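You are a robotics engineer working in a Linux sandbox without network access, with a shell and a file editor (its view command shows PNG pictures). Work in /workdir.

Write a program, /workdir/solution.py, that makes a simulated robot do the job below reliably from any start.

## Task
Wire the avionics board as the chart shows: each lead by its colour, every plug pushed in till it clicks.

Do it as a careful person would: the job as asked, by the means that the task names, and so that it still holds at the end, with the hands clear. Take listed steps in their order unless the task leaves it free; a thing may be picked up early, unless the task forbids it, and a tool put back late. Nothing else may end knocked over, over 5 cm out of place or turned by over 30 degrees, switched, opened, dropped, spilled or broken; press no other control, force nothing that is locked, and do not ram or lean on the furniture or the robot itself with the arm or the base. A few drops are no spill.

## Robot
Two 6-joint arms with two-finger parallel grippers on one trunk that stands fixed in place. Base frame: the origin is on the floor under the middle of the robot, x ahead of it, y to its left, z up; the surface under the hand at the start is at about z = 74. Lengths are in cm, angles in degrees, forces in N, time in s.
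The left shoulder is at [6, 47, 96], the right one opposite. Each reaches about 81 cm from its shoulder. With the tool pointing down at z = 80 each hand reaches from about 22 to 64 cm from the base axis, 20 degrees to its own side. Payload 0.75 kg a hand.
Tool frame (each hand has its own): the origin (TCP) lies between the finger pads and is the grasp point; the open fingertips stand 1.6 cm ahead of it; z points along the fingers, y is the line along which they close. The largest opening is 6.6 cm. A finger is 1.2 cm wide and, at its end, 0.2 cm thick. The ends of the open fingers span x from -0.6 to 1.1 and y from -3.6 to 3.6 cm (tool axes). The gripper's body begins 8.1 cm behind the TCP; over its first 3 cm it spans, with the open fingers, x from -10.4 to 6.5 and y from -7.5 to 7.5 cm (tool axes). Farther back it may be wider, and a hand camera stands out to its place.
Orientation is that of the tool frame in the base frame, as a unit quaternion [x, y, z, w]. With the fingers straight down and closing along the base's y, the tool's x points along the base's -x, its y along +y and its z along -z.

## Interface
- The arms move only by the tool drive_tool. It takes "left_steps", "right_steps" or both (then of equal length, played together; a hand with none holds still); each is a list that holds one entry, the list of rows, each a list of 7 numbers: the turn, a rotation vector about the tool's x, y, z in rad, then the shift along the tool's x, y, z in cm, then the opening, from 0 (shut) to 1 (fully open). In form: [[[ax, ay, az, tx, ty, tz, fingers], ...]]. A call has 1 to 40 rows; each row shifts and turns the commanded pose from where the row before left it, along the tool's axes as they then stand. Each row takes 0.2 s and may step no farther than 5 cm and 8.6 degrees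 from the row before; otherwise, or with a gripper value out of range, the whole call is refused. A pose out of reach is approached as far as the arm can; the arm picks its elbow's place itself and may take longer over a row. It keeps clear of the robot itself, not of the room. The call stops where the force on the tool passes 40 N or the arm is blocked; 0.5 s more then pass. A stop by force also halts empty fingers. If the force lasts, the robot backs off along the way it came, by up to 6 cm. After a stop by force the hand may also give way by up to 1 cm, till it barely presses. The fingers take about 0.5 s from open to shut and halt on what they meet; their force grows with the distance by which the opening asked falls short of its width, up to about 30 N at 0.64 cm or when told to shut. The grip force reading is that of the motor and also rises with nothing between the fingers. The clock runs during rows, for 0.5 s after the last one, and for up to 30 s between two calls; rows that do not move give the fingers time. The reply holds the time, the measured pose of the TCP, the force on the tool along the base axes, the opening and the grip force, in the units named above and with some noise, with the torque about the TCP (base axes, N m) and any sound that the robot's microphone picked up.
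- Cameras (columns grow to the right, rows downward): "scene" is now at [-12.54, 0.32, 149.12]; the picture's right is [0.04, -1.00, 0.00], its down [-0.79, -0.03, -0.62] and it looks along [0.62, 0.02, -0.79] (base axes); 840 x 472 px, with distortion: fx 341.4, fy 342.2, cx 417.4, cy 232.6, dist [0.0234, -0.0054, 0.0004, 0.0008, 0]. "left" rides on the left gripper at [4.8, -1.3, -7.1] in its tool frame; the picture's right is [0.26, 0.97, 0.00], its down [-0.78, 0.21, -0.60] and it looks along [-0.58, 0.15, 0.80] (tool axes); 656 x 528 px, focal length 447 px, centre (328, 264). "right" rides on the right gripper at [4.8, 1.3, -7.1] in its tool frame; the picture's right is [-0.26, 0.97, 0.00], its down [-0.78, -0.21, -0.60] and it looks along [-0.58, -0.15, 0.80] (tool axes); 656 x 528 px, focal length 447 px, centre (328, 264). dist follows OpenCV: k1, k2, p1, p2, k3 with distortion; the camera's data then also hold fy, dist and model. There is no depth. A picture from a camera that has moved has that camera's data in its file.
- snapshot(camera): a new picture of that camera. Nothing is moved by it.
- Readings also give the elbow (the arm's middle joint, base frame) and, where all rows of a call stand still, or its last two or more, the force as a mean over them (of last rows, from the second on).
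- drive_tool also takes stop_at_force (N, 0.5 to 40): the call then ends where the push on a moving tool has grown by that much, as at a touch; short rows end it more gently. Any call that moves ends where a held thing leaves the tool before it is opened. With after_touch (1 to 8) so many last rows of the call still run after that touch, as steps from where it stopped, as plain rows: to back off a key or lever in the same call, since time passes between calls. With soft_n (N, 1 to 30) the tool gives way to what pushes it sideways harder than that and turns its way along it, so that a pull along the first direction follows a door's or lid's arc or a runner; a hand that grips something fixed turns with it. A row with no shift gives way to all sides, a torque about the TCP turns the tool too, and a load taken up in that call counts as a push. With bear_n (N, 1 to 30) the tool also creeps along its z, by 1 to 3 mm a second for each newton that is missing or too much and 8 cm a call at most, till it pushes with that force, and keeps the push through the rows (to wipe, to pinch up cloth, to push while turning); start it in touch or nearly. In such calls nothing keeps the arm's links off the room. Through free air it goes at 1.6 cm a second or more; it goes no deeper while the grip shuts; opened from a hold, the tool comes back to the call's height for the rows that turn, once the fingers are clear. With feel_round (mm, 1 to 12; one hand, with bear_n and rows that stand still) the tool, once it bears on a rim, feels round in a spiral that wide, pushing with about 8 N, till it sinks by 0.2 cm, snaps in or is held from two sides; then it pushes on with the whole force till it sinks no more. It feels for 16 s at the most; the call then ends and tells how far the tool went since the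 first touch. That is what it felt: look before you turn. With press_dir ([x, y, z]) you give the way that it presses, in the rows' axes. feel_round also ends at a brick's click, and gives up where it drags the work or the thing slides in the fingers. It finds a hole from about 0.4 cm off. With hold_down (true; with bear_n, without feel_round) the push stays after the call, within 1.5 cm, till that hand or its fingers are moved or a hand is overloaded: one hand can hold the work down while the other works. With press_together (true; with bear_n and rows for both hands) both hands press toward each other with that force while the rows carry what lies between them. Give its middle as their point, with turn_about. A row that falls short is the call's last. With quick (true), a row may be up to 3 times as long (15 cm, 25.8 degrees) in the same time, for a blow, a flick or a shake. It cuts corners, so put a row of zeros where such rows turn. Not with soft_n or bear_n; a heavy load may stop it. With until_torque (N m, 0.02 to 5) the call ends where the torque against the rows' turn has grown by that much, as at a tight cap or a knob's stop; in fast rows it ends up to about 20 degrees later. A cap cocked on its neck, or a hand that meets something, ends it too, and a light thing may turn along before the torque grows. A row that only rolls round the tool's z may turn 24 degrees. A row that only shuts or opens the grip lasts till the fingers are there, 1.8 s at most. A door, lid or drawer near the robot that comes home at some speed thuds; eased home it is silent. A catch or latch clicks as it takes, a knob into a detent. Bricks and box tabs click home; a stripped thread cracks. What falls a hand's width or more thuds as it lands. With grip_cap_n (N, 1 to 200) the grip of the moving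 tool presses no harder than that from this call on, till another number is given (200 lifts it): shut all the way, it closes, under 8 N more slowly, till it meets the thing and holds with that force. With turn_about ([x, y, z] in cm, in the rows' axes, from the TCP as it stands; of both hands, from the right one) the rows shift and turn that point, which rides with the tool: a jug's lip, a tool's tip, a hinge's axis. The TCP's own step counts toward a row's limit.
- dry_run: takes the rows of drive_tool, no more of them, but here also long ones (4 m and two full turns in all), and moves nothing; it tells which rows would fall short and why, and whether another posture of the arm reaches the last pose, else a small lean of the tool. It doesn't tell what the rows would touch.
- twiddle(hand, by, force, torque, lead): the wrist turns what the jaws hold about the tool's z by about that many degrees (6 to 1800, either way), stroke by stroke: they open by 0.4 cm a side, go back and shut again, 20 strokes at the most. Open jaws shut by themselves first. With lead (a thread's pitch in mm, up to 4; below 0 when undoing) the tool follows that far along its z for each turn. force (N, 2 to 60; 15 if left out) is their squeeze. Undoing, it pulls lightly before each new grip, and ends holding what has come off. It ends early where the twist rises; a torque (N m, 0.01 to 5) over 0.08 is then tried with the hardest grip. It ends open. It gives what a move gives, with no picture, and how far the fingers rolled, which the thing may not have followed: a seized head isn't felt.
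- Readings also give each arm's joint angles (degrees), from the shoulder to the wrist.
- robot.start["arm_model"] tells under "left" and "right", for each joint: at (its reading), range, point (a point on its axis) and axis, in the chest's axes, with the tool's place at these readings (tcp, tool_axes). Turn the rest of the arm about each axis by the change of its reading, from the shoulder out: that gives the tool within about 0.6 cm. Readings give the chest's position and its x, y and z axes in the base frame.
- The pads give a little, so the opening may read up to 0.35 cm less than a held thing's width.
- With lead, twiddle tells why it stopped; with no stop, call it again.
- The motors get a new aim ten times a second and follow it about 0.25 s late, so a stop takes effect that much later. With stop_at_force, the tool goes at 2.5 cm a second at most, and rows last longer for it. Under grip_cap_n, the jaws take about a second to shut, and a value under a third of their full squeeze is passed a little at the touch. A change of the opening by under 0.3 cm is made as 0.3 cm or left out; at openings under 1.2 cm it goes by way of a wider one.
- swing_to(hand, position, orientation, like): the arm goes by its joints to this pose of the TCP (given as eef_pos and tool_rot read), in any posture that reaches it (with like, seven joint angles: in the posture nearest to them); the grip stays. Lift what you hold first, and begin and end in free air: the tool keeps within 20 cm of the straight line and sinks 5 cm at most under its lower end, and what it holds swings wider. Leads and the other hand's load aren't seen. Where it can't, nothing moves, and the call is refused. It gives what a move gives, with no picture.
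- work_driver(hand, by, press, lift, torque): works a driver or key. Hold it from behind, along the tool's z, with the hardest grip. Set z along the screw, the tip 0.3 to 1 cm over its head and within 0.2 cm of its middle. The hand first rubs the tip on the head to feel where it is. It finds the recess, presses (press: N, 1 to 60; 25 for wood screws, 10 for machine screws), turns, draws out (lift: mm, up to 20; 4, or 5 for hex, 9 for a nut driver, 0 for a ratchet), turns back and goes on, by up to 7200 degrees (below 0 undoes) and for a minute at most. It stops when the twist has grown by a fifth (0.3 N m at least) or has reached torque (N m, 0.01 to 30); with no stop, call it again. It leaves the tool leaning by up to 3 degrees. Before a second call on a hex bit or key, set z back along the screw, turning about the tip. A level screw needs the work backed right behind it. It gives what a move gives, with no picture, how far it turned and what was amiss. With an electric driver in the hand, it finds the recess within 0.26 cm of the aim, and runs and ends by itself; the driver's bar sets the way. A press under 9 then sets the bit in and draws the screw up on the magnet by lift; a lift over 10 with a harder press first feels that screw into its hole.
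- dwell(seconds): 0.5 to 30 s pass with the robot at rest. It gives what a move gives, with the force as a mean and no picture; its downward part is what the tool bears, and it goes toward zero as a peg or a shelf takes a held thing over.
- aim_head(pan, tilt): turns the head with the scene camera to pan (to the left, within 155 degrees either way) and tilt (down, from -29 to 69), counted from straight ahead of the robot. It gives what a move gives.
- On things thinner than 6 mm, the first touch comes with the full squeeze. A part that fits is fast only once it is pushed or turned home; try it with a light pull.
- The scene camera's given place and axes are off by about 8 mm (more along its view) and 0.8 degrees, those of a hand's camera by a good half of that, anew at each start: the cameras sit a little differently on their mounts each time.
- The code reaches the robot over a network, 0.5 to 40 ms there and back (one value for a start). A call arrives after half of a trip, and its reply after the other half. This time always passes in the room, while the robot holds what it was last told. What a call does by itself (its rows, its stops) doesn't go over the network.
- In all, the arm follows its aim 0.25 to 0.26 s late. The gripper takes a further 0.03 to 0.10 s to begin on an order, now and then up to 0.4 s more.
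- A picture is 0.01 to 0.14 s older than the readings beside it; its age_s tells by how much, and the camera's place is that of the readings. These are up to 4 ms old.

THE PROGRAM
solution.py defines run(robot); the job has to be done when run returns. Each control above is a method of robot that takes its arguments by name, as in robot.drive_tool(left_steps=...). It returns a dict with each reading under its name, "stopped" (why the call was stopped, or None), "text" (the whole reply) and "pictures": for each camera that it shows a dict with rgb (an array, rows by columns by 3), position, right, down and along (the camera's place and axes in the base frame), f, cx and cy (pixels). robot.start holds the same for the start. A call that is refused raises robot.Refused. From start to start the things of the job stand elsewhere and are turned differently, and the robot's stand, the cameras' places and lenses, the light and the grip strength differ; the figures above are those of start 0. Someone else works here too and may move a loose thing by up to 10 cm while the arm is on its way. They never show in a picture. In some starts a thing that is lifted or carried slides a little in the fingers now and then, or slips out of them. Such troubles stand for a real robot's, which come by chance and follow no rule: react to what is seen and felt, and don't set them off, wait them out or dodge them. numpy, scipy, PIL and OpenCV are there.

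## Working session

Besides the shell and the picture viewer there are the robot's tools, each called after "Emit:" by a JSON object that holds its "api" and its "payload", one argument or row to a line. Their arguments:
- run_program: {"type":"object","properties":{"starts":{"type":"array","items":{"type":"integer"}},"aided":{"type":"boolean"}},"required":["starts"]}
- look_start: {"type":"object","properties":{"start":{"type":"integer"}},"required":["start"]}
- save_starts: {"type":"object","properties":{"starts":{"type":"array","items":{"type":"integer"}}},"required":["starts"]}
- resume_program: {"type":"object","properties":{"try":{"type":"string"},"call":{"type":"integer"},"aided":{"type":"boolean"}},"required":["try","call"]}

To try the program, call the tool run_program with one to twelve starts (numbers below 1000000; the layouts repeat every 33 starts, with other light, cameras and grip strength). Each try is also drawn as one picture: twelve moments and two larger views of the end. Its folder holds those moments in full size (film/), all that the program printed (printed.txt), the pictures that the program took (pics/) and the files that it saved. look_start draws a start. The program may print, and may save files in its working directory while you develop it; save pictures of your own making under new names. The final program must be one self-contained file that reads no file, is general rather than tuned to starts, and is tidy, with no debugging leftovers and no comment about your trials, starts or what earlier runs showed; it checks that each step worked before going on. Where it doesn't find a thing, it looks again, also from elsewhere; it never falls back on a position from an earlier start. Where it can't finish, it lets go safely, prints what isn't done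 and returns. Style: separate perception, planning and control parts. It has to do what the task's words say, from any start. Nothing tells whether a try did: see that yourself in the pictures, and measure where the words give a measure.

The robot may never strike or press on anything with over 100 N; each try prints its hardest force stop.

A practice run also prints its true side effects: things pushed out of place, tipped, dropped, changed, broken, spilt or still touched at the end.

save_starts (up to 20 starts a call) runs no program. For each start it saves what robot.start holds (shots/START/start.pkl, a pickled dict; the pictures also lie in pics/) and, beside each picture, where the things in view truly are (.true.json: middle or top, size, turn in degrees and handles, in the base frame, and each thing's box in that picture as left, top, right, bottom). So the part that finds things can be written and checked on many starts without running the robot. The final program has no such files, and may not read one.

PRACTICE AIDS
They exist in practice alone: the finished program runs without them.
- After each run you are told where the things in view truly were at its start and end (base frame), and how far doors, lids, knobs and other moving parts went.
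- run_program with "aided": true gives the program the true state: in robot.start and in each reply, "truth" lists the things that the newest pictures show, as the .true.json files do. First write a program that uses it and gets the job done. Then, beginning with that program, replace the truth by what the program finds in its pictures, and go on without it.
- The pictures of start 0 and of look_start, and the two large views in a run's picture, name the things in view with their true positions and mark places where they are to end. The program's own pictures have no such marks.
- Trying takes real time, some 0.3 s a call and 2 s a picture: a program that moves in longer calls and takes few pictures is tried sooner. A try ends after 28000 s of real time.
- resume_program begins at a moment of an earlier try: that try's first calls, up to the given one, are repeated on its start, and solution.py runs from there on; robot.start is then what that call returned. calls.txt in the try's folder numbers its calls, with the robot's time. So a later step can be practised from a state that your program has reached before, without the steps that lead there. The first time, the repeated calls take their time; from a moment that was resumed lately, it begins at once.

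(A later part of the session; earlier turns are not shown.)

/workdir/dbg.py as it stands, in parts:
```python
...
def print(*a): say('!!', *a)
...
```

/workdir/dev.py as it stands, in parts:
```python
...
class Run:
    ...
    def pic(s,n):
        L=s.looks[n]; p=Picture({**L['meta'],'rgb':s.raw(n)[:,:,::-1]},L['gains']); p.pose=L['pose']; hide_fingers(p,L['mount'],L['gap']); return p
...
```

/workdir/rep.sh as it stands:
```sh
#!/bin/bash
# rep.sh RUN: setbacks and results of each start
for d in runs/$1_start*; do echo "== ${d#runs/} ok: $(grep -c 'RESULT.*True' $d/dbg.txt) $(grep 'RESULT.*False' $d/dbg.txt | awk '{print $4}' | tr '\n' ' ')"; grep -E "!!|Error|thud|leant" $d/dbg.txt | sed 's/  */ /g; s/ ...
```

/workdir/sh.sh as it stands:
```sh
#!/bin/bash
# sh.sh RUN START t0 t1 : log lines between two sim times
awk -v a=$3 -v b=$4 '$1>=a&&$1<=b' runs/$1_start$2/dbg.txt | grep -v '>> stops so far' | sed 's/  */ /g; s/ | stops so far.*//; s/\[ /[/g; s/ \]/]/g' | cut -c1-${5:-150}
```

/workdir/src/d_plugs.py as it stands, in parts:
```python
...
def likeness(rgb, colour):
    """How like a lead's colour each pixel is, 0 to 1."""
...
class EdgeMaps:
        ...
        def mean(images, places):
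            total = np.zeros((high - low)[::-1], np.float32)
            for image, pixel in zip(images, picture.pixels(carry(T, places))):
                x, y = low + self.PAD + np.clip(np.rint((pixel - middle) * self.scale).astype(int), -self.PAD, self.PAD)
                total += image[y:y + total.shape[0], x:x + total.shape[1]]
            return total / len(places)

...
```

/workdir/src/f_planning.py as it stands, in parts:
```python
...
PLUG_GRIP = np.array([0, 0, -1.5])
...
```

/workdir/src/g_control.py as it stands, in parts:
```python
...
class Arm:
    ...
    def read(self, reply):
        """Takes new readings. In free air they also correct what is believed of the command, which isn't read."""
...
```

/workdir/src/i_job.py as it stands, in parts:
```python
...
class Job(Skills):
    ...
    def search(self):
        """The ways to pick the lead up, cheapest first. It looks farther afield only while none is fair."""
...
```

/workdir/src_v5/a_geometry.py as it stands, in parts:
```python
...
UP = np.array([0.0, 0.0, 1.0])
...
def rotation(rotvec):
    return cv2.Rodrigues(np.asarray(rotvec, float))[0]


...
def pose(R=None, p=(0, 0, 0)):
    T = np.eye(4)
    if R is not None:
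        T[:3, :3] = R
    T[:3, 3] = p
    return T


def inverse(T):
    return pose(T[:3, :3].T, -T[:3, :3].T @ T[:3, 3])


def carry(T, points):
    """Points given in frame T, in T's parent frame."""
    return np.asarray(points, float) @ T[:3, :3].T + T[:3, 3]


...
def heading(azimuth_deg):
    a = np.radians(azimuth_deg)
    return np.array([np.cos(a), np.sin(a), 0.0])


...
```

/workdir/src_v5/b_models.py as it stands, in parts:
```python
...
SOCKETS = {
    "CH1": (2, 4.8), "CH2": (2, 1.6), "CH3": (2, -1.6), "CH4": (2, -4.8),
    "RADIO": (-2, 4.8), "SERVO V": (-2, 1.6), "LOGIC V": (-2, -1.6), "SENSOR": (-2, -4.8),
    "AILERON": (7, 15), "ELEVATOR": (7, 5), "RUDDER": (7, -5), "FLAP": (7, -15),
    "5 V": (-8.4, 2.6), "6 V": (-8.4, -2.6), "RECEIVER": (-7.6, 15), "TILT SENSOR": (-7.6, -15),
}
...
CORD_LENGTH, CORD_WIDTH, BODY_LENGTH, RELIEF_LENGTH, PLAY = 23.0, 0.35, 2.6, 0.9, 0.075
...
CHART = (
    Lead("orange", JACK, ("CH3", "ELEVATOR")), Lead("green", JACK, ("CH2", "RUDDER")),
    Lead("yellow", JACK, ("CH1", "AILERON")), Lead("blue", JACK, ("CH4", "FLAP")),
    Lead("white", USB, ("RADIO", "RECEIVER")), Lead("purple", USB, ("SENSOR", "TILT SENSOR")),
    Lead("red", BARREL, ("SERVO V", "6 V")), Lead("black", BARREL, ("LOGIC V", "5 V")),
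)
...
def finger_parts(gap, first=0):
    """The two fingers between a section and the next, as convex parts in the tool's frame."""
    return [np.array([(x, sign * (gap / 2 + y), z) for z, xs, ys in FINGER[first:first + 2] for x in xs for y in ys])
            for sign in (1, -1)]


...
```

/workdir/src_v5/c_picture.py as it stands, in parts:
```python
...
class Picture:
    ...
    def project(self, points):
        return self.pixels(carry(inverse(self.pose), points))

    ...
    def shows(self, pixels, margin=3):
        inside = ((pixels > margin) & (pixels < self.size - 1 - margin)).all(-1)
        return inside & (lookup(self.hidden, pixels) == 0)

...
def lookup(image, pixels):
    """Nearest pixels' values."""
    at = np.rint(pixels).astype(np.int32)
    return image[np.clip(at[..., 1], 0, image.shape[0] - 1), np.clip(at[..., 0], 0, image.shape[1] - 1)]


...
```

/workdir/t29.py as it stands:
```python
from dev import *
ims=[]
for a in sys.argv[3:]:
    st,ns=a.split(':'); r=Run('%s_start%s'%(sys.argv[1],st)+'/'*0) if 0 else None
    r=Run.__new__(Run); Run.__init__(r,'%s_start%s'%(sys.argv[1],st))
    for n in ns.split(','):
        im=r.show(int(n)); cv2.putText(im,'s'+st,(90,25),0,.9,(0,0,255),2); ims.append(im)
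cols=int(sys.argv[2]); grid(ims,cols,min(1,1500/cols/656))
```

```bash
cd /workdir && cat dev.py | head -70; cat t49.py | head -40; grep -n "steps(" src_v5/d_plugs.py
```

```text
import pickle,glob,json,sys,os,time
for f in sorted(glob.glob('/workdir/src/[0a-y]_*.py')): exec(compile(open(f).read(),f,'exec'))
np.set_printoptions(precision=2,suppress=True,linewidth=160)
def load(f): return pickle.load(open(f,'rb'))
def bgr(pic): return pic.rgb[:,:,::-1].clip(0,255).astype('u1').copy()
def draw_outline(im,pic,parts,T,col=(0,0,255),s=1):
    P,N,k=outline(pic,parts,T,120)
    for u in pic.pixels(carry(T,P)):
        if np.abs(u).max()<3000: cv2.circle(im,tuple(int(a) for a in (u+.5)*s*16-8),8,col,-1,cv2.LINE_AA,4)
def read_tool(r,h): return pose(Rotation.from_quat(r[h+'_tool_rot']).as_matrix(),r[h+'_eef_pos'])
def grid(ims,cols,scale=1,out='v/m.png'):
    ims=[cv2.resize(i,None,fx=scale,fy=scale,interpolation=cv2.INTER_AREA) for i in ims]
    H=max(i.shape[0] for i in ims);W=max(i.shape[1] for i in ims)
    ims=[np.pad(i,((0,H-i.shape[0]),(0,W-i.shape[1]),(0,0))) for i in ims]
    ims+=[ims[0]*0]*(-len(ims)%cols)
    cv2.imwrite(out,np.vstack([np.hstack(ims[i:i+cols]) for i in range(0,len(ims),cols)]))
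class Run:
    def __init__(s,name):
        s.dir='runs/'+name; s.log,s.st=load(s.dir+'/log.pkl')
        s.looks={e[1]:e[2] for e in s.log if e[0]=='look'}; s.finds=[e[1:5] for e in s.log if e[0]=='find']; s.find_args=[e[5] if len(e)>5 else () for e in s.log if e[0]=='find']
        s.files=[f for f in sorted(glob.glob(s.dir+'/pics/*.png'),key=lambda f:int(os.path.basename(f).split('_')[0])) if not os.path.basename(f).startswith('000')]
    def raw(s,n): return cv2.imread(s.files[n-1])
    def pic(s,n):
        L=s.looks[n]; p=Picture({**L['meta'],'rgb':s.raw(n)[:,:,::-1]},L['gains']); p.pose=L['pose']; hide_fingers(p,L['mount'],L['gap']); return p
    def show(s,n,mask=False):
        if n not in s.looks: im=s.raw(n); im=cv2.resize(im[60:324,256:584],None,fx=2,fy=2,interpolation=cv2.INTER_CUBIC)
        else:
            p=s.pic(n); im=bgr(p)
            if mask: im[cv2.morphologyEx(p.hidden,cv2.MORPH_GRADIENT,np.ones((2,2)))>0]=(0,255,255)
            for m,col,e,r in s.finds:
                if m==n:
                    plug=[l for l in CHART if l.colour==col][0].plug
                    draw_outline(im,p,plug.parts,inverse(p.pose)@(r[0] if r else e[0]),(255,255,0) if r else (255,0,255))
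            P=carry(inverse(p.pose)@s.looks[n]['board'],[(*v,0) for v in SOCKETS.values()])
            for u in p.pixels(P[P[:,2]>3]): cv2.drawMarker(im,tuple(int(a) for a in np.rint(u)),(0,0,255),cv2.MARKER_CROSS,7)
            im=im[::-1,::-1].copy()
        cv2.putText(im,str(n),(5,25),0,.9,(0,0,255),2); return im
def scatter(x,y,c=None,title='',W=250,H=300,ylim=None):
    im=np.full((H,W,3),255,'u1'); x0,x1=x.min(),x.max(); y0,y1=ylim or (y.min(),y.max())
    X=lambda v:int(10+(v-x0)/(x1-x0+1e-9)*(W-20)); Y=lambda v:int(H-10-(v-y0)/(y1-y0+1e-9)*(H-35))
    cv2.line(im,(X(0),0),(X(0),H),(180,)*3); cv2.line(im,(0,Y(0)),(W,Y(0)),(180,)*3)
    for i in range(len(x)): cv2.circle(im,(X(x[i]),Y(y[i])),1,(0,0,0) if c is None else (0,0,255) if c[i]>0 else (255,0,0),-1)
    cv2.putText(im,f'{title} x{x0:.1f}..{x1:.1f} y{y0:.1f}..{y1:.1f}',(2,14),0,.42,(0,90,0)); cv2.rectangle(im,(0,0),(W-1,H-1),(0,0,0)); return im
from dev import *
import re
for d in sorted(glob.glob('runs/017_start*')):
    R=Run(d[5:]); T=open(d+'/dbg.txt').read(); done=set(); seated=set()
    for m in re.finditer(r'c(\d+) (RESULT (\w+) (\w+)|LOOK_OVER)',T):
        if m.group(3):
            l=[l for l in CHART if l.colour==m.group(3)][0]
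            if m.group(4)=='True': seated|=set(l.sockets)
            continue
        c=int(m.group(1))
        for n in [n for n,L in R.looks.items() if L['call']>c][:2]:
            p=R.pic(n); b=R.looks[n]['board']; spots=p.on_level(dark_spots(p),b[2,3]); o=[]
            for name in SOCKETS:
                mouth=carry(b,[*SOCKETS[name],0]); dk=(np.linalg.norm(spots-mouth,axis=1)<.5).any(); bare=shows_bare(p,b,name)
                if name in seated and (bare): o.append('SEATED:%s %d%d'%(name,dk,bare))
                if name not in seated: o.append('%s %d%d'%(name[:6],dk,bare))
            print(d[9:],n,*o,sep=' | ')
148:    def steps(variance, step, most):
156:            for far in steps(sight @ covariance[:3, :3] @ sight / (middle @ middle), 0.12, 2)
157:            for turn in steps(level @ turning @ level, 0.17, 4)
158:            for lean in steps(crosswise @ turning @ crosswise, 0.45, 2)
159:            for roll in steps(turning[2, 2], 0.5, 3)]
```

```bash
cd /workdir && ./rep.sh 018 110; ./sh.sh 018 23 640 900 150
```

```text
== 018_start0 ok: 8 
 589 white: stop 14 (right hand): the held thing left the tool
== 018_start11 ok: 8 
== 018_start15 ok: 5 
 469 white: the hanging plug is not where it can be taken
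== 018_start22 ok: 5 
== 018_start23 ok: 5 
 680 white: a push was stopped: stopped in row 3 (right hand): the force on the tool passed its limit at 43 N 
 728 white: the plug doesn't go into RADIO
 732 white: no click from RADIO
 783 white: the plug doesn't go into RADIO
 972 white: no click from RADIO
 1116 white: the plug is stuck in RADIO
 if time.time() - T0 > D.get('limit', 3300): raise TimeoutError('real time is up')
TimeoutError: real time is up
== 018_start24 ok: 8 
== 018_start26 ok: 5 
== 018_start27 ok: 7 
 if time.time() - T0 > D.get('limit', 3300): raise TimeoutError('real time is up')
TimeoutError: real time is up
== 018_start28 ok: 8 
== 018_start29 ok: 8 
== 018_start4 ok: 8 
 290 black: the plug doesn't go into LOGIC V
 297 black: the plug has shifted in the fingers
 826 purple: the left fingers closed to 0.00 cm
== 018_start8 ok: 8 
 473 blue: the plug doesn't go into CH4
 485 blue: the plug has shifted in the fingers
 844 purple: the hanging plug is not where it can be taken
 641 c426 press [-0. -0. -11.] tip [-0.12 0.3 -0.1] F [-6. -6. 18.] gap 0.88
 653 c432 settled 4 [-0.11 0.02 -0.06] az 89 q [34. 47. 83. 70. 41. -106.]
 655 c433 press [-0. -0. -6.] tip [0.31 0.06 0.06] F [-1. -0. 8.] gap 0.88
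 657 c434 press [-0. -0. -11.] tip [0.13 0.32 -0.12] F [-5. -3. 14.] gap 0.88
 659 c435 press [0. 0. -12.] tip [0.15 0.35 -0.13] F [-7. -7. 20.] gap 0.88
 662 c436 press [-5. -5. -15.] tip [0.16 0.36 -0.13] F [-3. -4. 21.] gap 0.88
 664 c437 press [-5. -5. -20.] tip [0.16 0.35 -0.14] F [-2. -1. 24.] gap 0.88
 666 c438 press [-5. -5. -20.] tip [0.16 0.35 -0.13] F [-3. -3. 25.] gap 0.88
 668 c439 press [-5. -5. -22.] tip [0.16 0.39 -0.15] F [0. -1. 27.] gap 0.88
 671 c440 press [-5. -5. -22.] tip [0.13 0.33 -0.49] F [2. 3. 23.] gap 0.9
 673 c441 press [-5. -5. -22.] tip [0.13 0.33 -0.59] F [-3. -1. 25.] gap 0.88
 675 c442 press [-5. -5. -22.] tip [0.19 0.36 -0.61] F [-0. -2. 30.] gap 0.88
 677 c443 press [-5. -5. -26.] tip [0.15 0.38 -0.62] F [-2. -0. 30.] gap 0.88
 680 c444 >> stopped in row 3 (right hand): the force on the tool passed its limit at 43 N (the readings are from after the stop); the commanded pose 
 680 c444 press [-5. -5. -26.] tip [0.16 0.45 -0.48] F [1. 1. -0.] gap 0.88
 680 c444 !! white lead: a push was stopped: stopped in row 3 (right hand): the force on the tool passed its limit at 43 N (the readings are from afte
 682 c445 press [0. 0. 5.] tip [0.19 0.52 0.06] F [2. 2. -3.] gap 0.88
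 687 c449 pic 103 NO white expected [46.36 -4.19 80.44]
 687 c449 hold right False [-0.07 -0. -0.07] slant 48 gap 0.88
 687 c449 pic 103 NO mouth
 692 c451 pic 104 NO white expected [46.26 -3.19 80.94]
 692 c451 hold right False [-0.07 -0. -0.07] slant 48 gap 0.88
 692 c451 pic 104 right sockets 1 shift [-0. 0.03 -0.]
 698 c453 pic 105 NO white expected [46.55 -5.44 80.99]
 698 c453 hold right False [-0.07 -0. -0.07] slant 48 gap 0.88
 703 c455 pic 106 mark 0.67 at [46.19 -4.16 84.64] moved [-0.01 0.06 0.52] tilt 2 roll -1 err [-0.01 -0.06 -0.06] 1
 703 c455 hold right True [-0.49 0.01 -0.38] slant 49 gap 0.88
 711 c458 settled 2 [0.06 -0.02 -0.01] az 89 q [34. 47. 83. 72. 41. -108.]
 713 c459 press [-0. -0. -6.] tip [0.1 0.3 0.06] F [-2. -2. 4.] gap 0.88
 715 c460 press [-0. -0. -11.] tip [0.06 0.36 -0.05] F [-6. -6. 15.] gap 0.88
 717 c461 press [0. 0. -12.] tip [0.1 0.42 -0.06] F [-7. -7. 17.] gap 0.88
 719 c462 press [-5. -5. -15.] tip [0.13 0.44 -0.07] F [-0. -1. 20.] gap 0.88
 720 c463 press [-5. -5. -20.] tip [0.13 0.43 -0.07] F [-3. -2. 23.] gap 0.88
 723 c464 press [-5. -5. -20.] tip [0.13 0.43 -0.07] F [-3. -4. 24.] gap 0.88
 725 c465 press [-6. -5. -22.] tip [0.16 0.47 -0.1] F [-3. -4. 27.] gap 0.88
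 727 c466 press [-6. -6. -22.] tip [0.15 0.45 -0.07] F [-1. -1. 29.] gap 0.88
 728 c467 press [-6. -6. -22.] tip [0.14 0.45 -0.06] F [-1. 0. 24.] gap 0.88
 728 c467 !! white lead: the plug doesn't go into RADIO
 732 c469 !! white lead: no click from RADIO
 732 c469 RECOVER white
 732 c469 PLAN white
 732 c469 plan 15.7 right RADIO {'right': 'across', 'left': 'plug'}
 732 c469 PLUG_IN white right RADIO
 737 c472 pic 107 NO white expected [46.25 -4.32 80.42]
 737 c472 hold right False [-0.49 0.01 -0.38] slant 49 gap 0.88
 737 c472 pic 107 NO mouth
 743 c474 pic 108 NO white expected [46.26 -3.03 80.8]
 743 c474 hold right False [-0.49 0.01 -0.38] slant 49 gap 0.88
 743 c474 pic 108 right sockets 1 shift [0.01 -0. -0.]
 749 c476 pic 109 NO white expected [46.55 -5.36 80.93]
 749 c476 hold right False [-0.49 0.01 -0.38] slant 49 gap 0.88
 753 c478 pic 110 mark 0.73 at [46.1 -4.09 84.24] moved [-0.02 0.04 -0.03] tilt 3 roll -0 err [-0. 0.01 -0.06] 0
 753 c478 hold right True [-0.5 0.03 -0.32] slant 51 gap 0.88
 765 c483 settled 4 [-0.06 0. -0.03] az 90 q [33. 48. 84. 76. 43. -113.]
 767 c484 press [-0. -0. -6.] tip [0.18 0.09 0.01] F [-2. -0. 8.] gap 0.88
 769 c485 press [-0. -0. -11.] tip [0.08 0.21 -0.11] F [-2. -1. 13.] gap 0.88
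 771 c486 press [0. 0. -12.] tip [0.13 0.36 -0.12] F [-1. -2. 14.] gap 0.88
 773 c487 press [0. 0. -15.] tip [0.14 0.41 -0.13] F [-1. -1. 18.] gap 0.88
 775 c488 press [0. 0. -20.] tip [0.14 0.4 -0.14] F [0. 0. 22.] gap 0.88
 777 c489 press [0. 0. -20.] tip [0.14 0.4 -0.14] F [-1. -2. 20.] gap 0.88
 779 c490 press [0. 0. -22.] tip [0.14 0.43 -0.15] F [-2. -2. 23.] gap 0.88
 781 c491 press [0. 0. -22.] tip [0.15 0.41 -0.14] F [-2. -2. 26.] gap 0.88
 783 c492 press [0. 0. -22.] tip [0.14 0.41 -0.13] F [-2. -2. 22.] gap 0.88
 783 c492 !! white lead: the plug doesn't go into RADIO
 788 c496 pic 111 NO white expected [46.4 -4.15 80.33]
 788 c496 hold right False [-0.5 0.03 -0.32] slant 51 gap 0.88
 788 c496 pic 111 NO mouth
 793 c498 pic 112 NO white expected [46.27 -3.19 80.83]
 793 c498 hold right False [-0.5 0.03 -0.32] slant 51 gap 0.88
 793 c498 pic 112 right sockets 1 shift [-0.02 -0.01 -0.02]
 806 c500 pic 113 NO white expected [46.49 -5.19 80.99]
 806 c500 hold right False [-0.5 0.03 -0.32] slant 51 gap 0.88
 810 c502 pic 114 mark 0.71 at [46.1 -4.21 84.47] moved [0.01 0.09 0.11] tilt 1 roll -0 err [0. -0.01 -0.03] 1
 810 c502 hold right True [-0.64 -0.01 -0.32] slant 51 gap 0.88
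 818 c505 settled 2 [-0.05 -0. -0.05] az 89 q [34. 48. 84. 76. 42. -114.]
 820 c506 press [-0. -0. -6.] tip [-0.01 0.18 0.01] F [-3. -1. 8.] gap 0.88
 822 c507 press [-0. -0. -11.] tip [0.03 0.22 0.02] F [-1. -1. 13.] gap 0.88
 832 c512 settled 3 [0.06 -0.08 -0.] az 89 q [33. 47. 84. 76. 42. -113.]
 834 c513 press [-0. -0. -6.] tip [0.04 0.05 0.09] F [-1. 1. 9.] gap 0.88
 836 c514 press [-0. -0. -11.] tip [0.04 0.13 -0.] F [-3. -2. 13.] gap 0.88
 841 c517 settled 1 [-0.08 0.01 -0.] az 89 q [33. 47. 85. 77. 42. -114.]
 843 c518 press [-0. -0. -6.] tip [-0.06 -0.03 0.1] F [-4. 0. 8.] gap 0.88
 844 c519 press [-0. -0. -11.] tip [-0.01 0.05 -0.] F [-1. 1. 11.] gap 0.88
 851 c523 settled 2 [0.04 -0.02 0.02] az 89 q [33. 47. 85. 77. 41. -113.]
 853 c524 press [-0. -0. -6.] tip [0.05 -0.03 0.09] F [-3. 0. 7.] gap 0.88
 855 c525 press [-0. -0. -11.] tip [0.1 0.09 -0.01] F [-3. -0. 11.] gap 0.88
 865 c531 settled 4 [-0.08 -0.02 -0.03] az 89 q [33. 47. 85. 76. 42. -114.]
 867 c532 press [-0. -0. -6.] tip [-0.08 -0.09 0.01] F [-3. -4. 10.] gap 0.88
 869 c533 press [-0. -0. -11.] tip [-0.05 -0.06 -0.] F [-6. -7. 15.] gap 0.88
 879 c539 settled 4 [0.07 -0.02 -0.02] az 89 q [33. 47. 85. 77. 42. -114.]
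 880 c540 press [-0. -0. -6.] tip [-0.15 -0.19 0.02] F [-3. -3. 9.] gap 0.88
 882 c541 press [-0. -0. -11.] tip [-0.12 -0.16 0.01] F [-3. -4. 15.] gap 0.88
 889 c546 pic 115 NO white expected [46.4 -4.21 80.39]
 889 c546 hold right False [-0.64 -0.01 -0.32] slant 51 gap 0.88
 889 c546 pic 115 NO mouth
 893 c548 pic 116 NO white expected [46.21 -3.28 80.76]
 893 c548 hold right False [-0.64 -0.01 -0.32] slant 51 gap 0.88
 893 c548 pic 116 NO mouth
 898 c550 pic 117 NO white expected [46.6 -5.37 80.94]
 898 c550 hold right False [-0.64 -0.01 -0.32] slant 51 gap 0.88
 898 c550 pic 117 NO mouth
```

```bash
cd /workdir && ./sh.sh 018 23 520 641 150; python t29.py 018 3 23:95,97,98,99,100,103
```

```text
 520 c357 >> heard: snap
 520 c357 press [0. 0. -12.] tip [0.01 -0.06 -1.44] F [1. -0. 10.] gap 1.05
 527 c362 LAY_DOWN blue
 527 c362 RESULT blue True
 527 c363 pic 88 scene
 527 c363 pic 73 lying ([30.8, 13.0], -169, np.float64(1.0), 0.0) ([57.8, 18.1], 10, np.float64(0.97), 0.0) ([55.5, 4.4], -15, np.float64(0.77), 1.0)
 527 c363 pic 74 lying ([30.8, 13.1], -168, np.float64(0.99), 0.0) ([57.7, 18.1], 10, np.float64(0.98), 0.0)
 539 c367 TAKE_FROM_TABLE white left
 544 c369 pic 91 mark 0.99 at [30.83 13.11 74.27] moved [-0.02 0.07 -0.2] tilt 88 roll 1 err [0.03 -0.09 -0.23] 90
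 545 c371 pic 92 mark 1.00 at [30.78 13.08 74.39] moved [-0.04 -0.03 0.12] tilt 89 roll -1 err [-0.02 -0.12 -0.11] 90
 549 c375 closed left 1.6 grip [-0.14 0.01 1.28] slant 50 az -170 
 550 c377 pic 93 mark 0.97 at [30.74 12.95 80.26] moved [0.03 0.03 0.02] tilt 89 roll -0 err [0.04 -0.05 -0.14] 92
 550 c377 hold left True [-0.15 0.03 1.24] slant 49 gap 1.6
 550 c377 PLAN white
 550 c377 plan 2.9 right RADIO {'right': 'across', 'left': 'plug'}
 550 c377 PASS_LOOSE_PLUG white left
 564 c381 pic 94 mark 0.94 at [39.7 -0.47 91.8] moved [0.34 -0.56 -0.29] tilt 1 roll -20 err [0.2 0.13 -0.2] 2
 565 c383 pic 95 mark 0.89 at [39.65 -0.49 91.82] moved [0.29 -0.57 -0.27] tilt 1 roll -20 err [0.15 0.01 -0.18] 2
 565 c383 TAKE_HANGING white right across
 569 c386 pic 96 mark 0.69 at [40.14 -0.28 91.] moved [0.49 0.2 -0.81] tilt 2 roll -3 err [0.64 0.22 -1.] 2
 573 c388 pic 97 mark 0.67 at [39.96 -0.37 91.03] moved [0.31 0.11 -0.79] tilt 2 roll -1 err [0.46 0.13 -0.97] 2
 577 c390 pic 98 NO white expected [39.96 -0.37 91.03]
 581 c392 pic 99 NO white expected [39.96 -0.37 91.03]
 585 c393 closed right 0.88 grip [0.24 0. 0.9] slant 50 az 33 across
 585 c394 pic 100 mark 0.56 at [39.87 -0.22 91.03] moved [-0.04 -0.03 -0.02] tilt 2 roll 0 err [0.37 0.18 -0.87] 3
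 585 c394 hold right True [0.28 -0.01 0.88] slant 50 gap 0.88
 585 c394 PLAN white
 585 c394 plan 3.3 right RADIO {'right': 'across', 'left': 'plug'}
 585 c394 PLUG_IN white right RADIO
 596 c397 pic 101 mark 0.84 at [46.22 -4.15 81.28] moved [0.02 -0.38 0.88] tilt 3 roll -0 err [0.02 0.05 -0.02] 3
 596 c397 hold right True [-0.14 -0.03 0.01] slant 47 gap 0.88
 596 c397 pic 101 right sockets 1 shift [-0.03 0.04 0.06]
 601 c402 settled 4 [0.01 -0.04 -0.11] az 90 q [34. 46. 83. 68. 41. -105.]
 602 c403 press [-0. -0. -6.] tip [-0.02 0.03 -0.22] F [-3. -1. 8.] gap 0.88
 603 c404 press [-0. -0. -11.] tip [-0.02 0.08 -0.45] F [-2. -1. 11.] gap 0.88
 604 c405 press [0. 0. -12.] tip [-0.01 0.1 -0.53] F [-2. -3. 15.] gap 0.88
 606 c406 press [-0. -0. -15.] tip [-0. 0.11 -0.54] F [-6. -5. 20.] gap 0.88
 607 c407 press [-4. -4. -20.] tip [-0. 0.11 -0.55] F [-2. -1. 24.] gap 0.88
 608 c408 press [-4. -4. -20.] tip [-0. 0.11 -0.55] F [-2. -2. 25.] gap 0.88
 609 c409 press [-4. -4. -22.] tip [0.01 0.13 -0.61] F [-2. -2. 25.] gap 0.88
 610 c410 press [-4. -4. -22.] tip [-0.01 0.09 -0.57] F [-2. -4. 32.] gap 0.88
 611 c411 press [-5. -4. -22.] tip [-0.02 0.08 -0.55] F [-2. -3. 26.] gap 0.88
 612 c412 press [-5. -4. -22.] tip [0.03 0.1 -0.56] F [-2. -5. 33.] gap 0.88
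 614 c413 press [-5. -5. -26.] tip [0.01 0.12 -0.58] F [1. 1. 28.] gap 0.88
 616 c414 press [-5. -5. -26.] tip [0. 0.07 -0.57] F [-2. -2. 36.] gap 0.88
 618 c415 press [-5. -5. -28.] tip [0.02 0.09 -0.57] F [-2. -2. 31.] gap 0.88
 623 c417 press [0. 0. 5.] tip [-0.04 0.08 -0.39] F [3. 2. -5.] gap 0.88
 625 c418 press [0. 0. 10.] tip [0.1 0.34 0.7] F [-1. 1. -4.] gap 0.88
 631 c422 pic 102 mark 0.85 at [46.26 -4.33 80.46] moved [0. -0.11 0.] tilt 1 roll -0 err [0.06 -0.03 -0.04] 0
 631 c422 hold right True [-0.07 -0. -0.07] slant 48 gap 0.88
 631 c422 pic 102 right sockets 1 shift [-0.01 0. 0.03]
 637 c424 settled 2 [-0.06 -0.04 -0.06] az 89 q [34. 46. 83. 69. 41. -106.]
 639 c425 press [-0. -0. -6.] tip [-0.21 0.26 -0.1] F [-8. -7. 12.] gap 0.88
 641 c426 press [-0. -0. -11.] tip [-0.12 0.3 -0.1] F [-6. -6. 18.] gap 0.88
```

View /workdir/v/m.png

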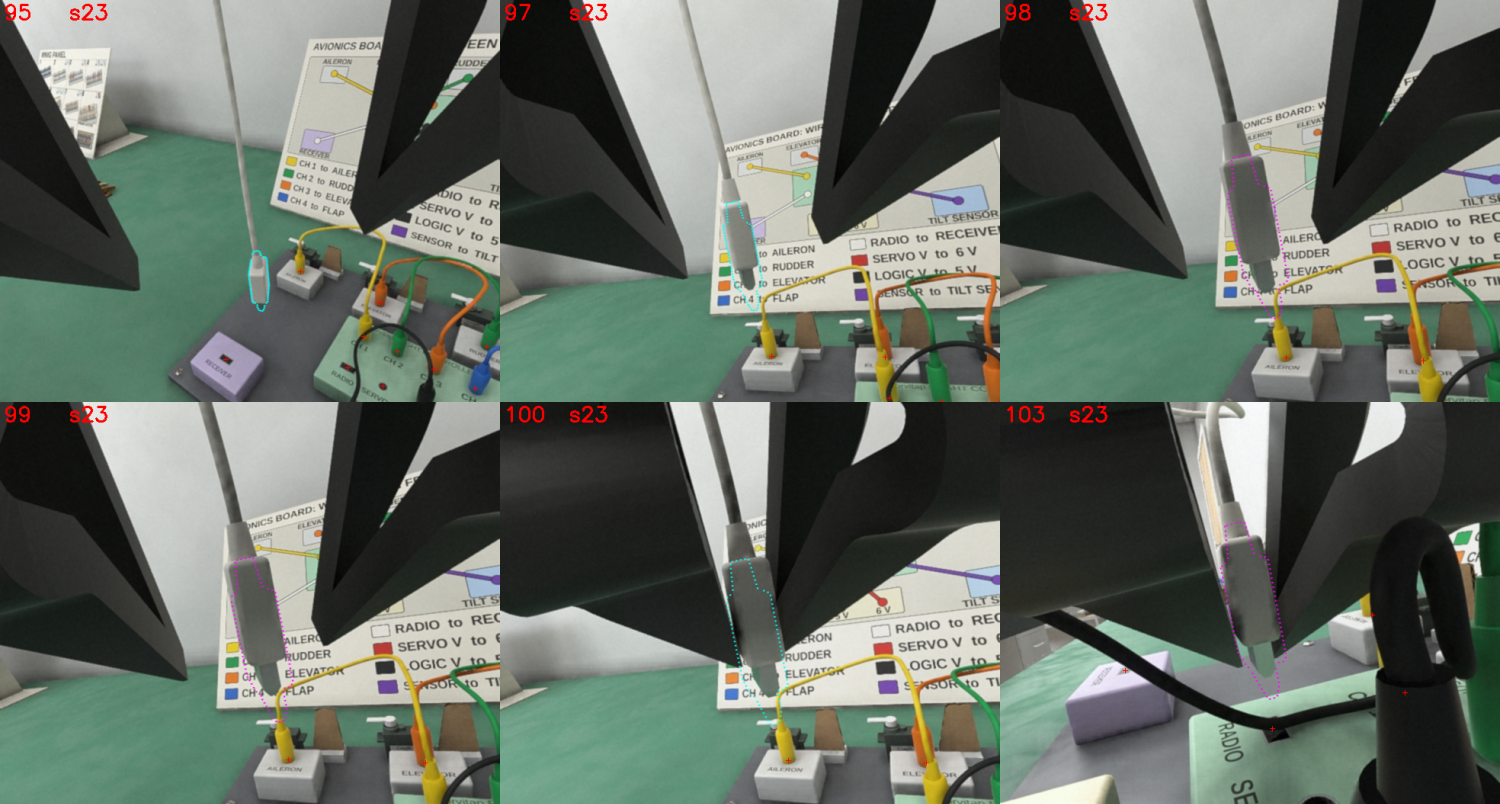

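```bash
cd /workdir && python t29.py 018 3 23:101,102,104,106,111,117 && grep -c . runs/018_start23/dbg.txt && ./sh.sh 018 23 960 1120 130 | grep -v "press\|NO\|False"
```

```text
491
 963 c586 settled 3 [0.08 -0. -0.01] az 90 q [33. 48. 85. 79. 44. -116.]
 972 c591 !! white lead: no click from RADIO
 972 c591 RECOVER white
 972 c591 PLAN white
 972 c591 plan 31.8 left RECEIVER {'left': 'plug', 'right': 'across'}
 972 c591 RELEASE_END white right
 982 c595 PLAN white
 982 c595 plan 3.5 right RADIO {'right': 'across', 'left': 'plug'}
 982 c595 PASS_LOOSE_PLUG white left
 990 c598 pic 119 mark 0.82 at [38.55 -0.86 92.79] moved [-0.83 -0.69 0.58] tilt 14 roll 69 err [-0.25 -0.36 0.49] 13
 1021 c600 pic 120 mark 0.95 at [38.89 -0.43 92.11] moved [-0.49 -0.26 -0.1] tilt 12 roll -73 err [0.09 -0.03 -0.19] 13
 1031 c602 pic 121 mark 0.97 at [38.91 -0.39 92.05] moved [-0.46 -0.22 -0.16] tilt 12 roll -74 err [0.11 0.01 -0.15] 12
 1031 c602 TAKE_HANGING white right across
 1042 c605 pic 122 mark 0.89 at [38.83 -0.37 92.15] moved [-0.09 0.02 0.11] tilt 13 roll -0 err [0.03 0.03 -0.05] 12
 1046 c607 pic 123 mark 0.91 at [38.7 0.07 92.03] moved [-0.13 0.44 -0.12] tilt 14 roll -3 err [-0. -0.03 -0.07] 13
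 1049 c609 pic 124 mark 0.93 at [38.7 0.35 92.02] moved [-0.12 0.72 -0.13] tilt 13 roll -2 err [0. -0.05 0.02] 12
 1055 c612 closed right 0.9 grip [0.33 0. 0.92] slant 50 az 105 across
 1055 c613 pic 125 mark 0.68 at [38.42 0.79 92.01] moved [-0.19 0.48 0.07] tilt 8 roll 0 err [0.02 -0.41 0.11] 11
 1055 c613 hold right True [-0.09 0.03 1.23] slant 52 gap 0.9
 1055 c613 PLAN white
 1055 c613 plan 5.4 right RADIO {'right': 'across', 'left': 'plug'}
 1055 c613 PLUG_IN white right RADIO
 1065 c616 pic 126 mark 0.79 at [46.28 -3.88 80.15] moved [-0.05 0.14 -0.04] tilt 1 roll -0 err [-0.02 -0.28 0.05] 2
 1065 c616 hold right True [-0.15 0.05 1.37] slant 53 gap 0.9
 1069 c618 pic 127 right sockets 1 shift [0.01 0.01 0.]
 1079 c623 settled 4 [-0.01 0.04 -0.04] az 90 q [32. 46. 86. 79. 44. -116.]
 1088 c628 settled 1 [-0.03 0.05 0.06] az 90 q [32. 46. 86. 79. 44. -115.]
 1097 c633 settled 1 [-0.03 0.09 -0.06] az 90 q [32. 46. 86. 78. 45. -116.]
 1110 c641 settled 4 [-0.12 -0.03 -0.23] az 90 q [32. 46. 86. 78. 44. -115.]
 1116 c644 !! white lead: the plug is stuck in RADIO
```

View /workdir/v/m.png

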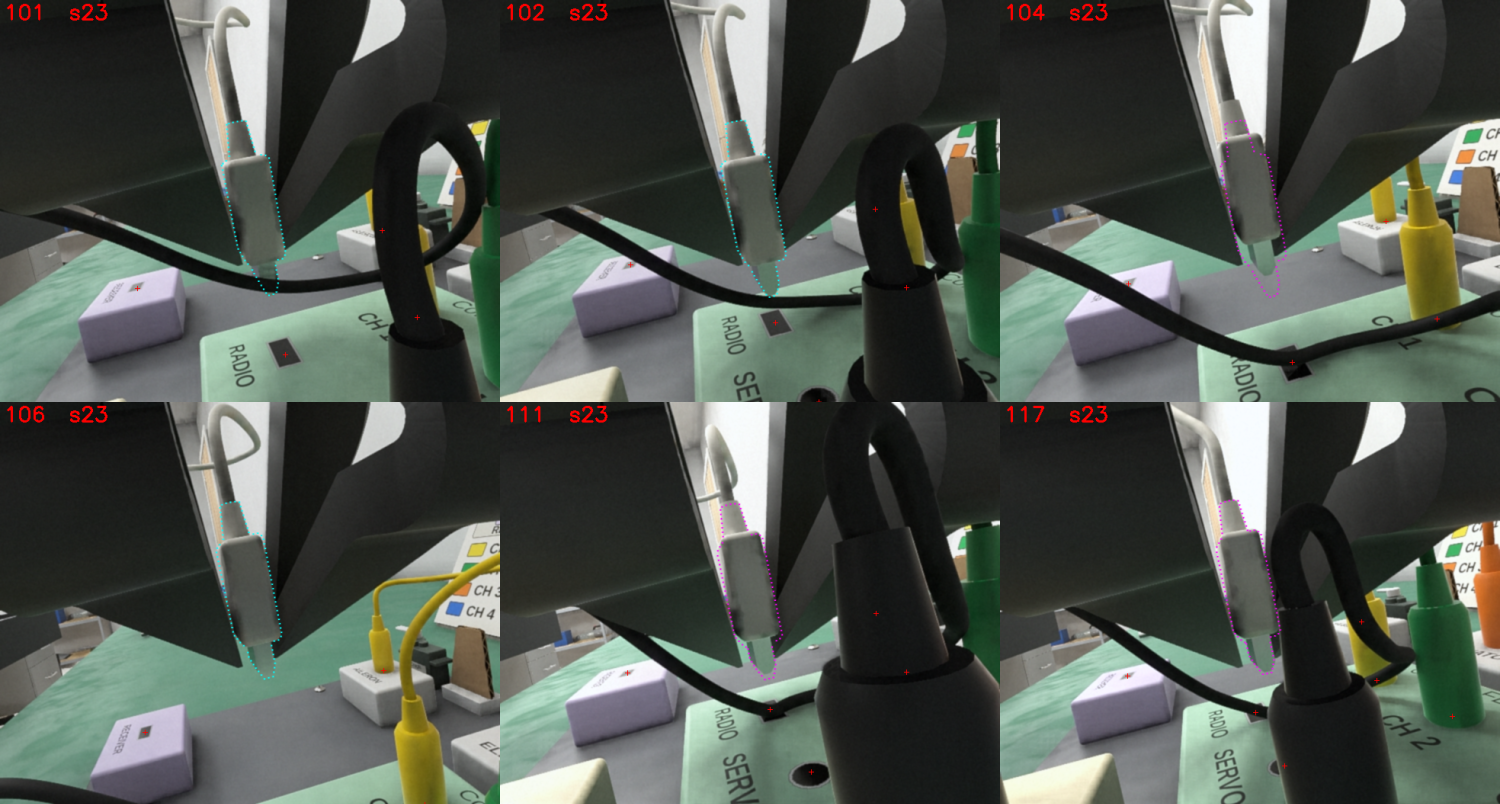

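```bash
cd /workdir; cp -r src src_v6; sed -n '/^def find_mouth/,$p' src/e_board.py | head -130
```

```text
def find_mouth(picture, plug, expected):
    """The pixel of a socket's middle in a picture from near by, or None. The mouth is glossy, so only its outline counts."""
    def unlike_top(colours):
        light = colours.sum(-1, keepdims=True) + 10
        return 6 * np.linalg.norm(colours / light - top / (top.sum() + 10), axis=-1) + 0.6 * abs(np.log(light[..., 0] / top.sum()))

    def belongs(inner, outer, _):
        return ramp(unlike_top(outer), 0.4, 0.22) * ramp(unlike_top(inner) - unlike_top(outer), 0, 0.12)

    prior, best = inverse(picture.pose) @ expected, (0.58, None)
    grid = np.array([(x, y, 0) for x in np.linspace(-0.75, 0.75, 7) for y in np.linspace(-0.75, 0.75, 7)])
    top = np.median(lookup(picture.rgb, picture.pixels(carry(prior, 1.5 * grid))), 0)
    for shift in sorted(grid, key=np.linalg.norm):
        T, _, support = fit_outline(picture, [plug.mouth], prior, spread((0.5, 0.5, 0.03), (0.1, 0.1, 0.7)), belongs, (8, 5, 3),
                                    prior @ pose(None, shift), depth=4)
        best = max(best, (support[0] - 0.2 * np.linalg.norm((T - prior)[:3, 3]), picture.pixels(T[:3, 3])), key=first)
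        if best[0] > 0.85:
            break
    return best[1]


def shows_bare(picture, board, name):
    """Whether the module's top shows behind a socket, where a plug in it would stand before it."""
    mouth = carry(board, [*SOCKETS[name], 0])
    away = unit((mouth - picture.pose[:3, 3]) * [1, 1, 0])
    pixels = picture.project([mouth + far * away + aside * np.cross(away, UP) for far in (0.8, 1, 1.2) for aside in (-0.25, 0, 0.25)])
    seen = np.median(lookup(picture.rgb, pixels), 0)
    top = next(np.array(colour) for middle, size, colour in MODULES if (abs(np.subtract(SOCKETS[name], middle)) < size).all())
    return picture.shows(pixels).all() and seen.sum() > 0.5 * top.sum() and np.linalg.norm(seen / seen.sum() - top / top.sum()) < 0.03


def match_pattern(expected, spots, radius, tolerance):
    """Index pairs of expected pixels and spots that agree under one shift, small turn and small change of scale."""
    pattern, spots = expected @ [1, 1j], spots @ [1, 1j]
    changes = [scale * np.exp(1j * turn) for scale in (1, 0.94, 1.06) for turn in (0, -0.04, 0.04, -0.08, 0.08)]
    best, best_distances = 0, np.full((len(pattern), 1), np.inf)
    for i, j in np.argwhere(abs(pattern[:, None] - spots) < radius):
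        for change in changes if radius > 4 * tolerance else [1]:
            distances = abs(((pattern - pattern[i]) * change + spots[j])[:, None] - spots)
            score = np.exp(-(distances.min(1) / tolerance) ** 2).sum() - 0.5 * abs(pattern[i] - spots[j]) / radius
            if score > best:
                best, best_distances = score, distances
    paired = np.flatnonzero(best_distances.min(1) < 1.3 * tolerance)
    return paired, best_distances.argmin(1)[paired]


def colour_gains(picture, board):
    """Gains for red, green and blue that give the modules' tops their own colours; None if too few show."""
    ratios = []
    for middle, size, colour in MODULES:
        pixels = picture.project(carry(board, [(middle[0] + size[0] * x, middle[1] + size[1] * y, 0)
                                               for x in np.linspace(-0.7, 0.7, 5) for y in np.linspace(-0.7, 0.7, 5)]))
        seen = lookup(picture.rgb, pixels[picture.shows(pixels)])
        if len(seen) > 12 and np.median(seen, 0).max() < 250:
            ratio = colour / np.median(seen, 0)
            ratios.append(ratio / ratio.mean())
    return np.median(ratios, 0) if len(ratios) > 2 else None


def hide_fingers(picture, mount, gap):
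    """Marks the pixels that a hand's own fingers cover."""
    for part in finger_parts(gap) + finger_parts(gap, 1):
        corners = np.clip(picture.pixels(carry(inverse(mount), part)), -2e4, 2e4)
        cv2.fillConvexPoly(picture.hidden, cv2.convexHull(corners.astype(np.int32)), 1)
    picture.hidden = cv2.dilate(picture.hidden, np.ones((7, 7), np.uint8))


def fit_fingers(picture, mount, gap):
    """The camera's pose on the tool and its covariance, from the fingertips' outline; None if they aren't clear."""
    def belongs(inner, outer, _):
        return ramp(inner.max(-1), 115, 80) * ramp(outer.mean(-1) - inner.mean(-1), 5, 25)

    def near_tip(points):
        return carry(mount, points)[:, 2] > -1.3

    parts, best = [carry(inverse(mount), part) for part in finger_parts(gap)], (0.7, None)
    starts = product((0, -0.45, 0.45, -0.9, 0.9), (0, -0.45, 0.45, -0.9, 0.9), (0, -0.7, 0.7, -1.4, 1.4))
    for start in sorted(starts, key=lambda shift: np.linalg.norm(np.divide(shift, (1, 1, 1.6)))):
        T, covariance, support = fit_outline(picture, parts, np.eye(4), spread((0.4, 0.4, 0.7), 0.5), belongs,
                                             (30, 20, 12, 7, 4), pose(None, start), near_tip)
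        if support.min() > best[0]:
            best = (support.min(), (mount @ inverse(T), covariance))
        if best[0] > 0.85:
            break
    return best[1]


class Calibration:
    """Kalman estimate of the board's pose and of how each hand truly lies beside its motors' readings.

    For each arm it holds the joints' offsets, their give under the arm's weight, a twist of the camera's
    mount, and a twist of the tool that holds only near the posture of the last look.
    """
    BOARD = slice(0, 4)
    BOARD_DOUBT = np.diag([2.5, 2.5, 0.3, np.radians(3)]) ** 2
    LOCAL_DOUBT = spread(0.12, 0.25)
    LOCAL_RANGE = np.radians(25)
    LEVERS = np.array([50, 45, 25, 8, 8, 3.0])

    def __init__(self, chains, mounts):
        self.chains, self.mounts = chains, dict(mounts)
        self.last_look = {side: np.zeros(6) for side in SIDES}
        self.state, self.covariance = np.zeros(52), np.zeros((52, 52))
        for side in SIDES:
            offsets, give, mount, local = self.blocks(side)
            self.covariance[offsets, offsets] = np.diag(np.radians([1, 1, 1.2, 2.5, 2.5, 2.5]) ** 2)
            self.covariance[give, give] = np.diag(np.radians([0, 0.6, 0.6, 0.6, 0.6, 0.3]) ** 2)
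            self.covariance[mount, mount], self.covariance[local, local] = spread(0.4, 0.5), self.LOCAL_DOUBT

    @staticmethod
    def blocks(side):
        first = 4 + 24 * SIDES.index(side)
        return [slice(first + 6 * k, first + 6 * k + 6) for k in range(4)]

    def restart(self, block, value, covariance):
        self.state[block], self.covariance[block], self.covariance[:, block] = value, 0, 0
        self.covariance[block, block] = covariance

    def place_board(self, x, y, z, turn):
        self.restart(self.BOARD, (x, y, z, turn), self.BOARD_DOUBT)

    def place_camera(self, side, mount, covariance):
        self.mounts[side] = mount
        self.restart(self.blocks(side)[2], 0, covariance + spread(0.03, 0.05))

    def board(self, state=None):
        x, y, z, turn = (self.state if state is None else state)[self.BOARD]
        return pose(rotation(UP * turn), (x, y, z))

    def socket(self, name):
```

```bash
cd /workdir && cat > t50.py <<'EOF'
from dev import *
import re
def cord_across(picture, mouth, colours):
    lines = np.array(list(product(np.arange(0, 360, 15), np.arange(0.05, 1.0, 0.1))))
    normals = np.array([heading(a) for a in lines[:, 0]])[:, None]
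    along = np.cross(normals, UP) * np.linspace(-1.4, 1.4, 15)[:, None]
    grids = [picture.project(mouth + CORD_WIDTH / 2 * UP + along + normals * (lines[:, 1:, None] + aside)) for aside in (0, 0.55, -0.55)]
    best = (0, None)
    for colour in colours:
        cord, *sides = (likeness(lookup(picture.rgb, grid), colour) for grid in grids)
        evidence = np.where(picture.shows(grids[0]), cord - np.maximum(*sides), 0.3).mean(1)
        best = max(best, (evidence.max(), (colour, lines[evidence.argmax()])), key=first)
    return best
out=[]
for d in sorted(glob.glob('runs/01[678]_start*')):
    if not os.path.exists(d+'/log.pkl'): continue
    R=Run(d[5:])
    ms=[e for e in R.log if e[0]=='mouth']
    if not ms:
        T=open(d+'/dbg.txt').read(); ms=[]
        continue
    for _,n,E,m in ms:
        p=R.pic(n); b=R.looks[n]['board']; name=min(SOCKETS,key=lambda k:np.linalg.norm(carry(b,[*SOCKETS[k],0])-E[:3,3]))
        own=[l for l in CHART if name in l.sockets][0]
        r=cord_across(p,E[:3,3],[l.colour for l in CHART if l.colour!='white' and l is not own])
        out.append((r[0],d[5:],n,name,r[1],m is not None))
out.sort(key=lambda o:-o[0]); print(len(out))
for o in out[:34]: print('%.2f'%o[0],*o[1:])
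print([ (o[1],o[2],o[3]) for o in out if not o[5]])
EOF
python t50.py
```

```text
367
1.00 017_start9 42 RUDDER ('orange', array([120.  ,   0.05])) False
0.99 018_start4 122 SENSOR ('black', array([105.  ,   0.95])) True
0.95 017_start9 43 RUDDER ('orange', array([120.  ,   0.55])) True
0.93 017_start6 38 RUDDER ('orange', array([285.  ,   0.15])) True
0.93 018_start29 114 SENSOR ('black', array([330.  ,   0.15])) True
0.93 018_start0 123 SENSOR ('black', array([330.  ,   0.05])) True
0.84 018_start23 102 RADIO ('black', array([60.  ,  0.95])) True
0.80 018_start4 137 6 V ('black', array([180.  ,   0.45])) True
0.76 018_start23 115 RADIO ('black', array([210.  ,   0.05])) False
0.68 018_start23 126 RADIO ('black', array([210.  ,   0.25])) False
0.67 018_start23 116 RADIO ('black', array([210.  ,   0.25])) False
0.66 018_start23 127 RADIO ('black', array([225.  ,   0.25])) True
0.64 018_start23 117 RADIO ('black', array([210.  ,   0.25])) False
0.62 018_start23 111 RADIO ('black', array([210.  ,   0.45])) False
0.58 017_start9 65 CH4 ('orange', array([135.  ,   0.05])) False
0.57 018_start23 112 RADIO ('black', array([210.  ,   0.35])) True
0.53 017_start9 66 CH4 ('orange', array([0.  , 0.55])) True
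0.50 017_start24 81 RECEIVER ('black', array([0.  , 0.15])) True
0.50 018_start24 92 RECEIVER ('black', array([180.  ,   0.15])) True
0.50 018_start23 107 RADIO ('black', array([210.  ,   0.05])) False
0.49 018_start23 103 RADIO ('black', array([210.  ,   0.15])) False
0.47 018_start23 108 RADIO ('black', array([210.  ,   0.15])) True
0.47 018_start23 104 RADIO ('black', array([75.  ,  0.15])) True
0.47 017_start0 114 SENSOR ('black', array([195.  ,   0.25])) True
0.47 017_start21 88 SENSOR ('black', array([195.  ,   0.15])) True
0.47 017_start8 38 RUDDER ('orange', array([285.  ,   0.95])) True
0.47 017_start8 87 TILT SENSOR ('black', array([0.  , 0.15])) True
0.47 018_start23 101 RADIO ('black', array([165.  ,   0.05])) True
0.47 018_start24 108 SENSOR ('black', array([0.  , 0.15])) True
0.47 018_start28 101 TILT SENSOR ('black', array([180.  ,   0.25])) True
0.46 017_start14 101 TILT SENSOR ('black', array([195.  ,   0.15])) True
0.45 017_start22 145 SENSOR ('black', array([195.  ,   0.15])) True
0.44 017_start1 75 RADIO ('black', array([195.  ,   0.15])) True
0.44 017_start1 92 SENSOR ('black', array([195.  ,   0.05])) True
[('017_start9', 42, 'RUDDER'), ('018_start23', 115, 'RADIO'), ('018_start23', 126, 'RADIO'), ('018_start23', 116, 'RADIO'), ('018_start23', 117, 'RADIO'), ('018_start23', 111, 'RADIO'), ('017_start9', 65, 'CH4'), ('018_start23', 107, 'RADIO'), ('018_start23', 103, 'RADIO'), ('018_start24', 91, 'RECEIVER'), ('017_start15', 116, 'CH2'), ('017_start15', 117, 'CH2'), ('017_start15', 126, 'RUDDER'), ('017_start15', 142, 'RUDDER'), ('017_start15', 144, 'RUDDER'), ('017_start15', 124, 'RUDDER'), ('017_start0', 47, 'CH1'), ('017_start15', 125, 'RUDDER'), ('017_start15', 143, 'RUDDER'), ('017_start15', 137, 'RUDDER')]
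```

```bash
cd /workdir && cat > t51.py <<'EOF'
from dev import *
import re
rows=[]
for d in sorted(glob.glob('runs/01[678]_start*')):
    L=open(d+'/dbg.txt').read().split('\n'); cur=None
    for l in L:
        m=re.search(r'PLUG_IN (\w+) (\w+) (.*)',l)
        if m: cur=dict(run=d[5:],t=l.split()[0],col=m.group(1),sock=m.group(3),hold=None,n=0,snap=False,tip=None); rows.append(cur)
        m=re.search(r'hold \w+ True \[(.*)\] slant (\d+)',l)
        if m and cur and cur['n']==0:
            g=np.array(m.group(1).split(),float); T=pose(rotation([0,np.radians(float(m.group(2))),0]),g)@pose(None,-PLUG_GRIP)
            cur['hold']=(carry(inverse(T),np.vstack(finger_parts(0))*[1,0,1])[:,2].max(),g,m.group(2))
        m=re.search(r'press .* tip \[(.*?)\]',l)
        if m and cur: cur['n']+=1; cur['tip']=float(m.group(1).split()[2])
        if 'snap' in l and cur: cur['snap']=True
        if re.search('PLAN|RESULT|PASS_',l): cur=None
rows=[r for r in rows if r['hold']]; rows.sort(key=lambda r:-r['hold'][0])
print(len(rows), np.percentile([r['hold'][0] for r in rows],[0,5,50,95,100]))
for r in rows[:22]: print('%.2f'%r['hold'][0],r['run'],r['t'],r['col'],r['sock'],r['hold'][1:],r['n'],r['snap'],r['tip'])
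EOF
python t51.py
```

```text
592 [-1.21 -0.73 -0.54 -0.36  0.77]
0.77 018_start23 732 white RADIO (array([-0.5 ,  0.03, -0.32]), '51') 33 False 0.04
0.46 016_start1 1275 black LOGIC V (array([-0.53,  0.  ,  0.25]), '39') 30 False -0.53
0.33 018_start23 585 white RADIO (array([-0.14, -0.03,  0.01]), '47') 39 False -0.06
0.10 018_start29 558 white RADIO (array([-0.09, -0.01,  0.25]), '50') 7 True -0.75
-0.22 016_start1 494 white RADIO (array([-0.04, -0.01,  0.71]), '47') 33 False 1.03
-0.22 016_start1 556 white RADIO (array([-0.04, -0.01,  0.71]), '47') 28 True -0.84
-0.23 016_start1 429 white RADIO (array([-0.02, -0.01,  0.7 ]), '47') 32 False 0.91
-0.24 018_start0 275 black 5 V (array([-0.05,  0.01,  0.73]), '52') 3 True -0.97
-0.25 018_start22 495 white RADIO (array([0.08, 0.01, 0.62]), '48') 3 True -0.9
-0.25 016_start0 958 purple TILT SENSOR (array([-0.2 , -0.03,  0.87]), '64') 27 False 0.01
-0.26 016_start0 84 orange CH3 (array([-0.13,  0.  ,  0.87]), '49') 4 True -1.39
-0.26 017_start0 878 purple SENSOR (array([-0.03, -0.01,  0.75]), '50') 3 True -0.84
-0.28 018_start11 170 orange CH3 (array([0.03, 0.  , 0.7 ]), '50') 3 True -1.43
-0.29 017_start0 790 purple SENSOR (array([ 0.3 , -0.  ,  0.58]), '32') 5 True -0.9
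-0.30 018_start27 867 red 6 V (array([0.06, 0.  , 0.7 ]), '50') 4 True -1.03
-0.30 017_start9 86 orange ELEVATOR (array([ 0.13, -0.01,  0.62]), '50') 4 True -1.38
-0.31 018_start0 184 green CH2 (array([0.08, 0.  , 0.7 ]), '50') 5 True -1.34
-0.32 017_start8 725 black 5 V (array([-0.02,  0.  ,  0.84]), '48') 7 True -1.06
-0.33 016_start0 243 yellow CH1 (array([ 0.13, -0.01,  0.67]), '49') 5 True -1.33
-0.33 017_start9 764 black 5 V (array([-0.2 , -0.  ,  1.05]), '49') 3 True -0.99
-0.33 018_start0 1081 red 6 V (array([0.04, 0.  , 0.78]), '48') 4 True -1.01
-0.33 018_start4 326 black LOGIC V (array([0.06, 0.  , 0.75]), '50') 4 True -1.1
```

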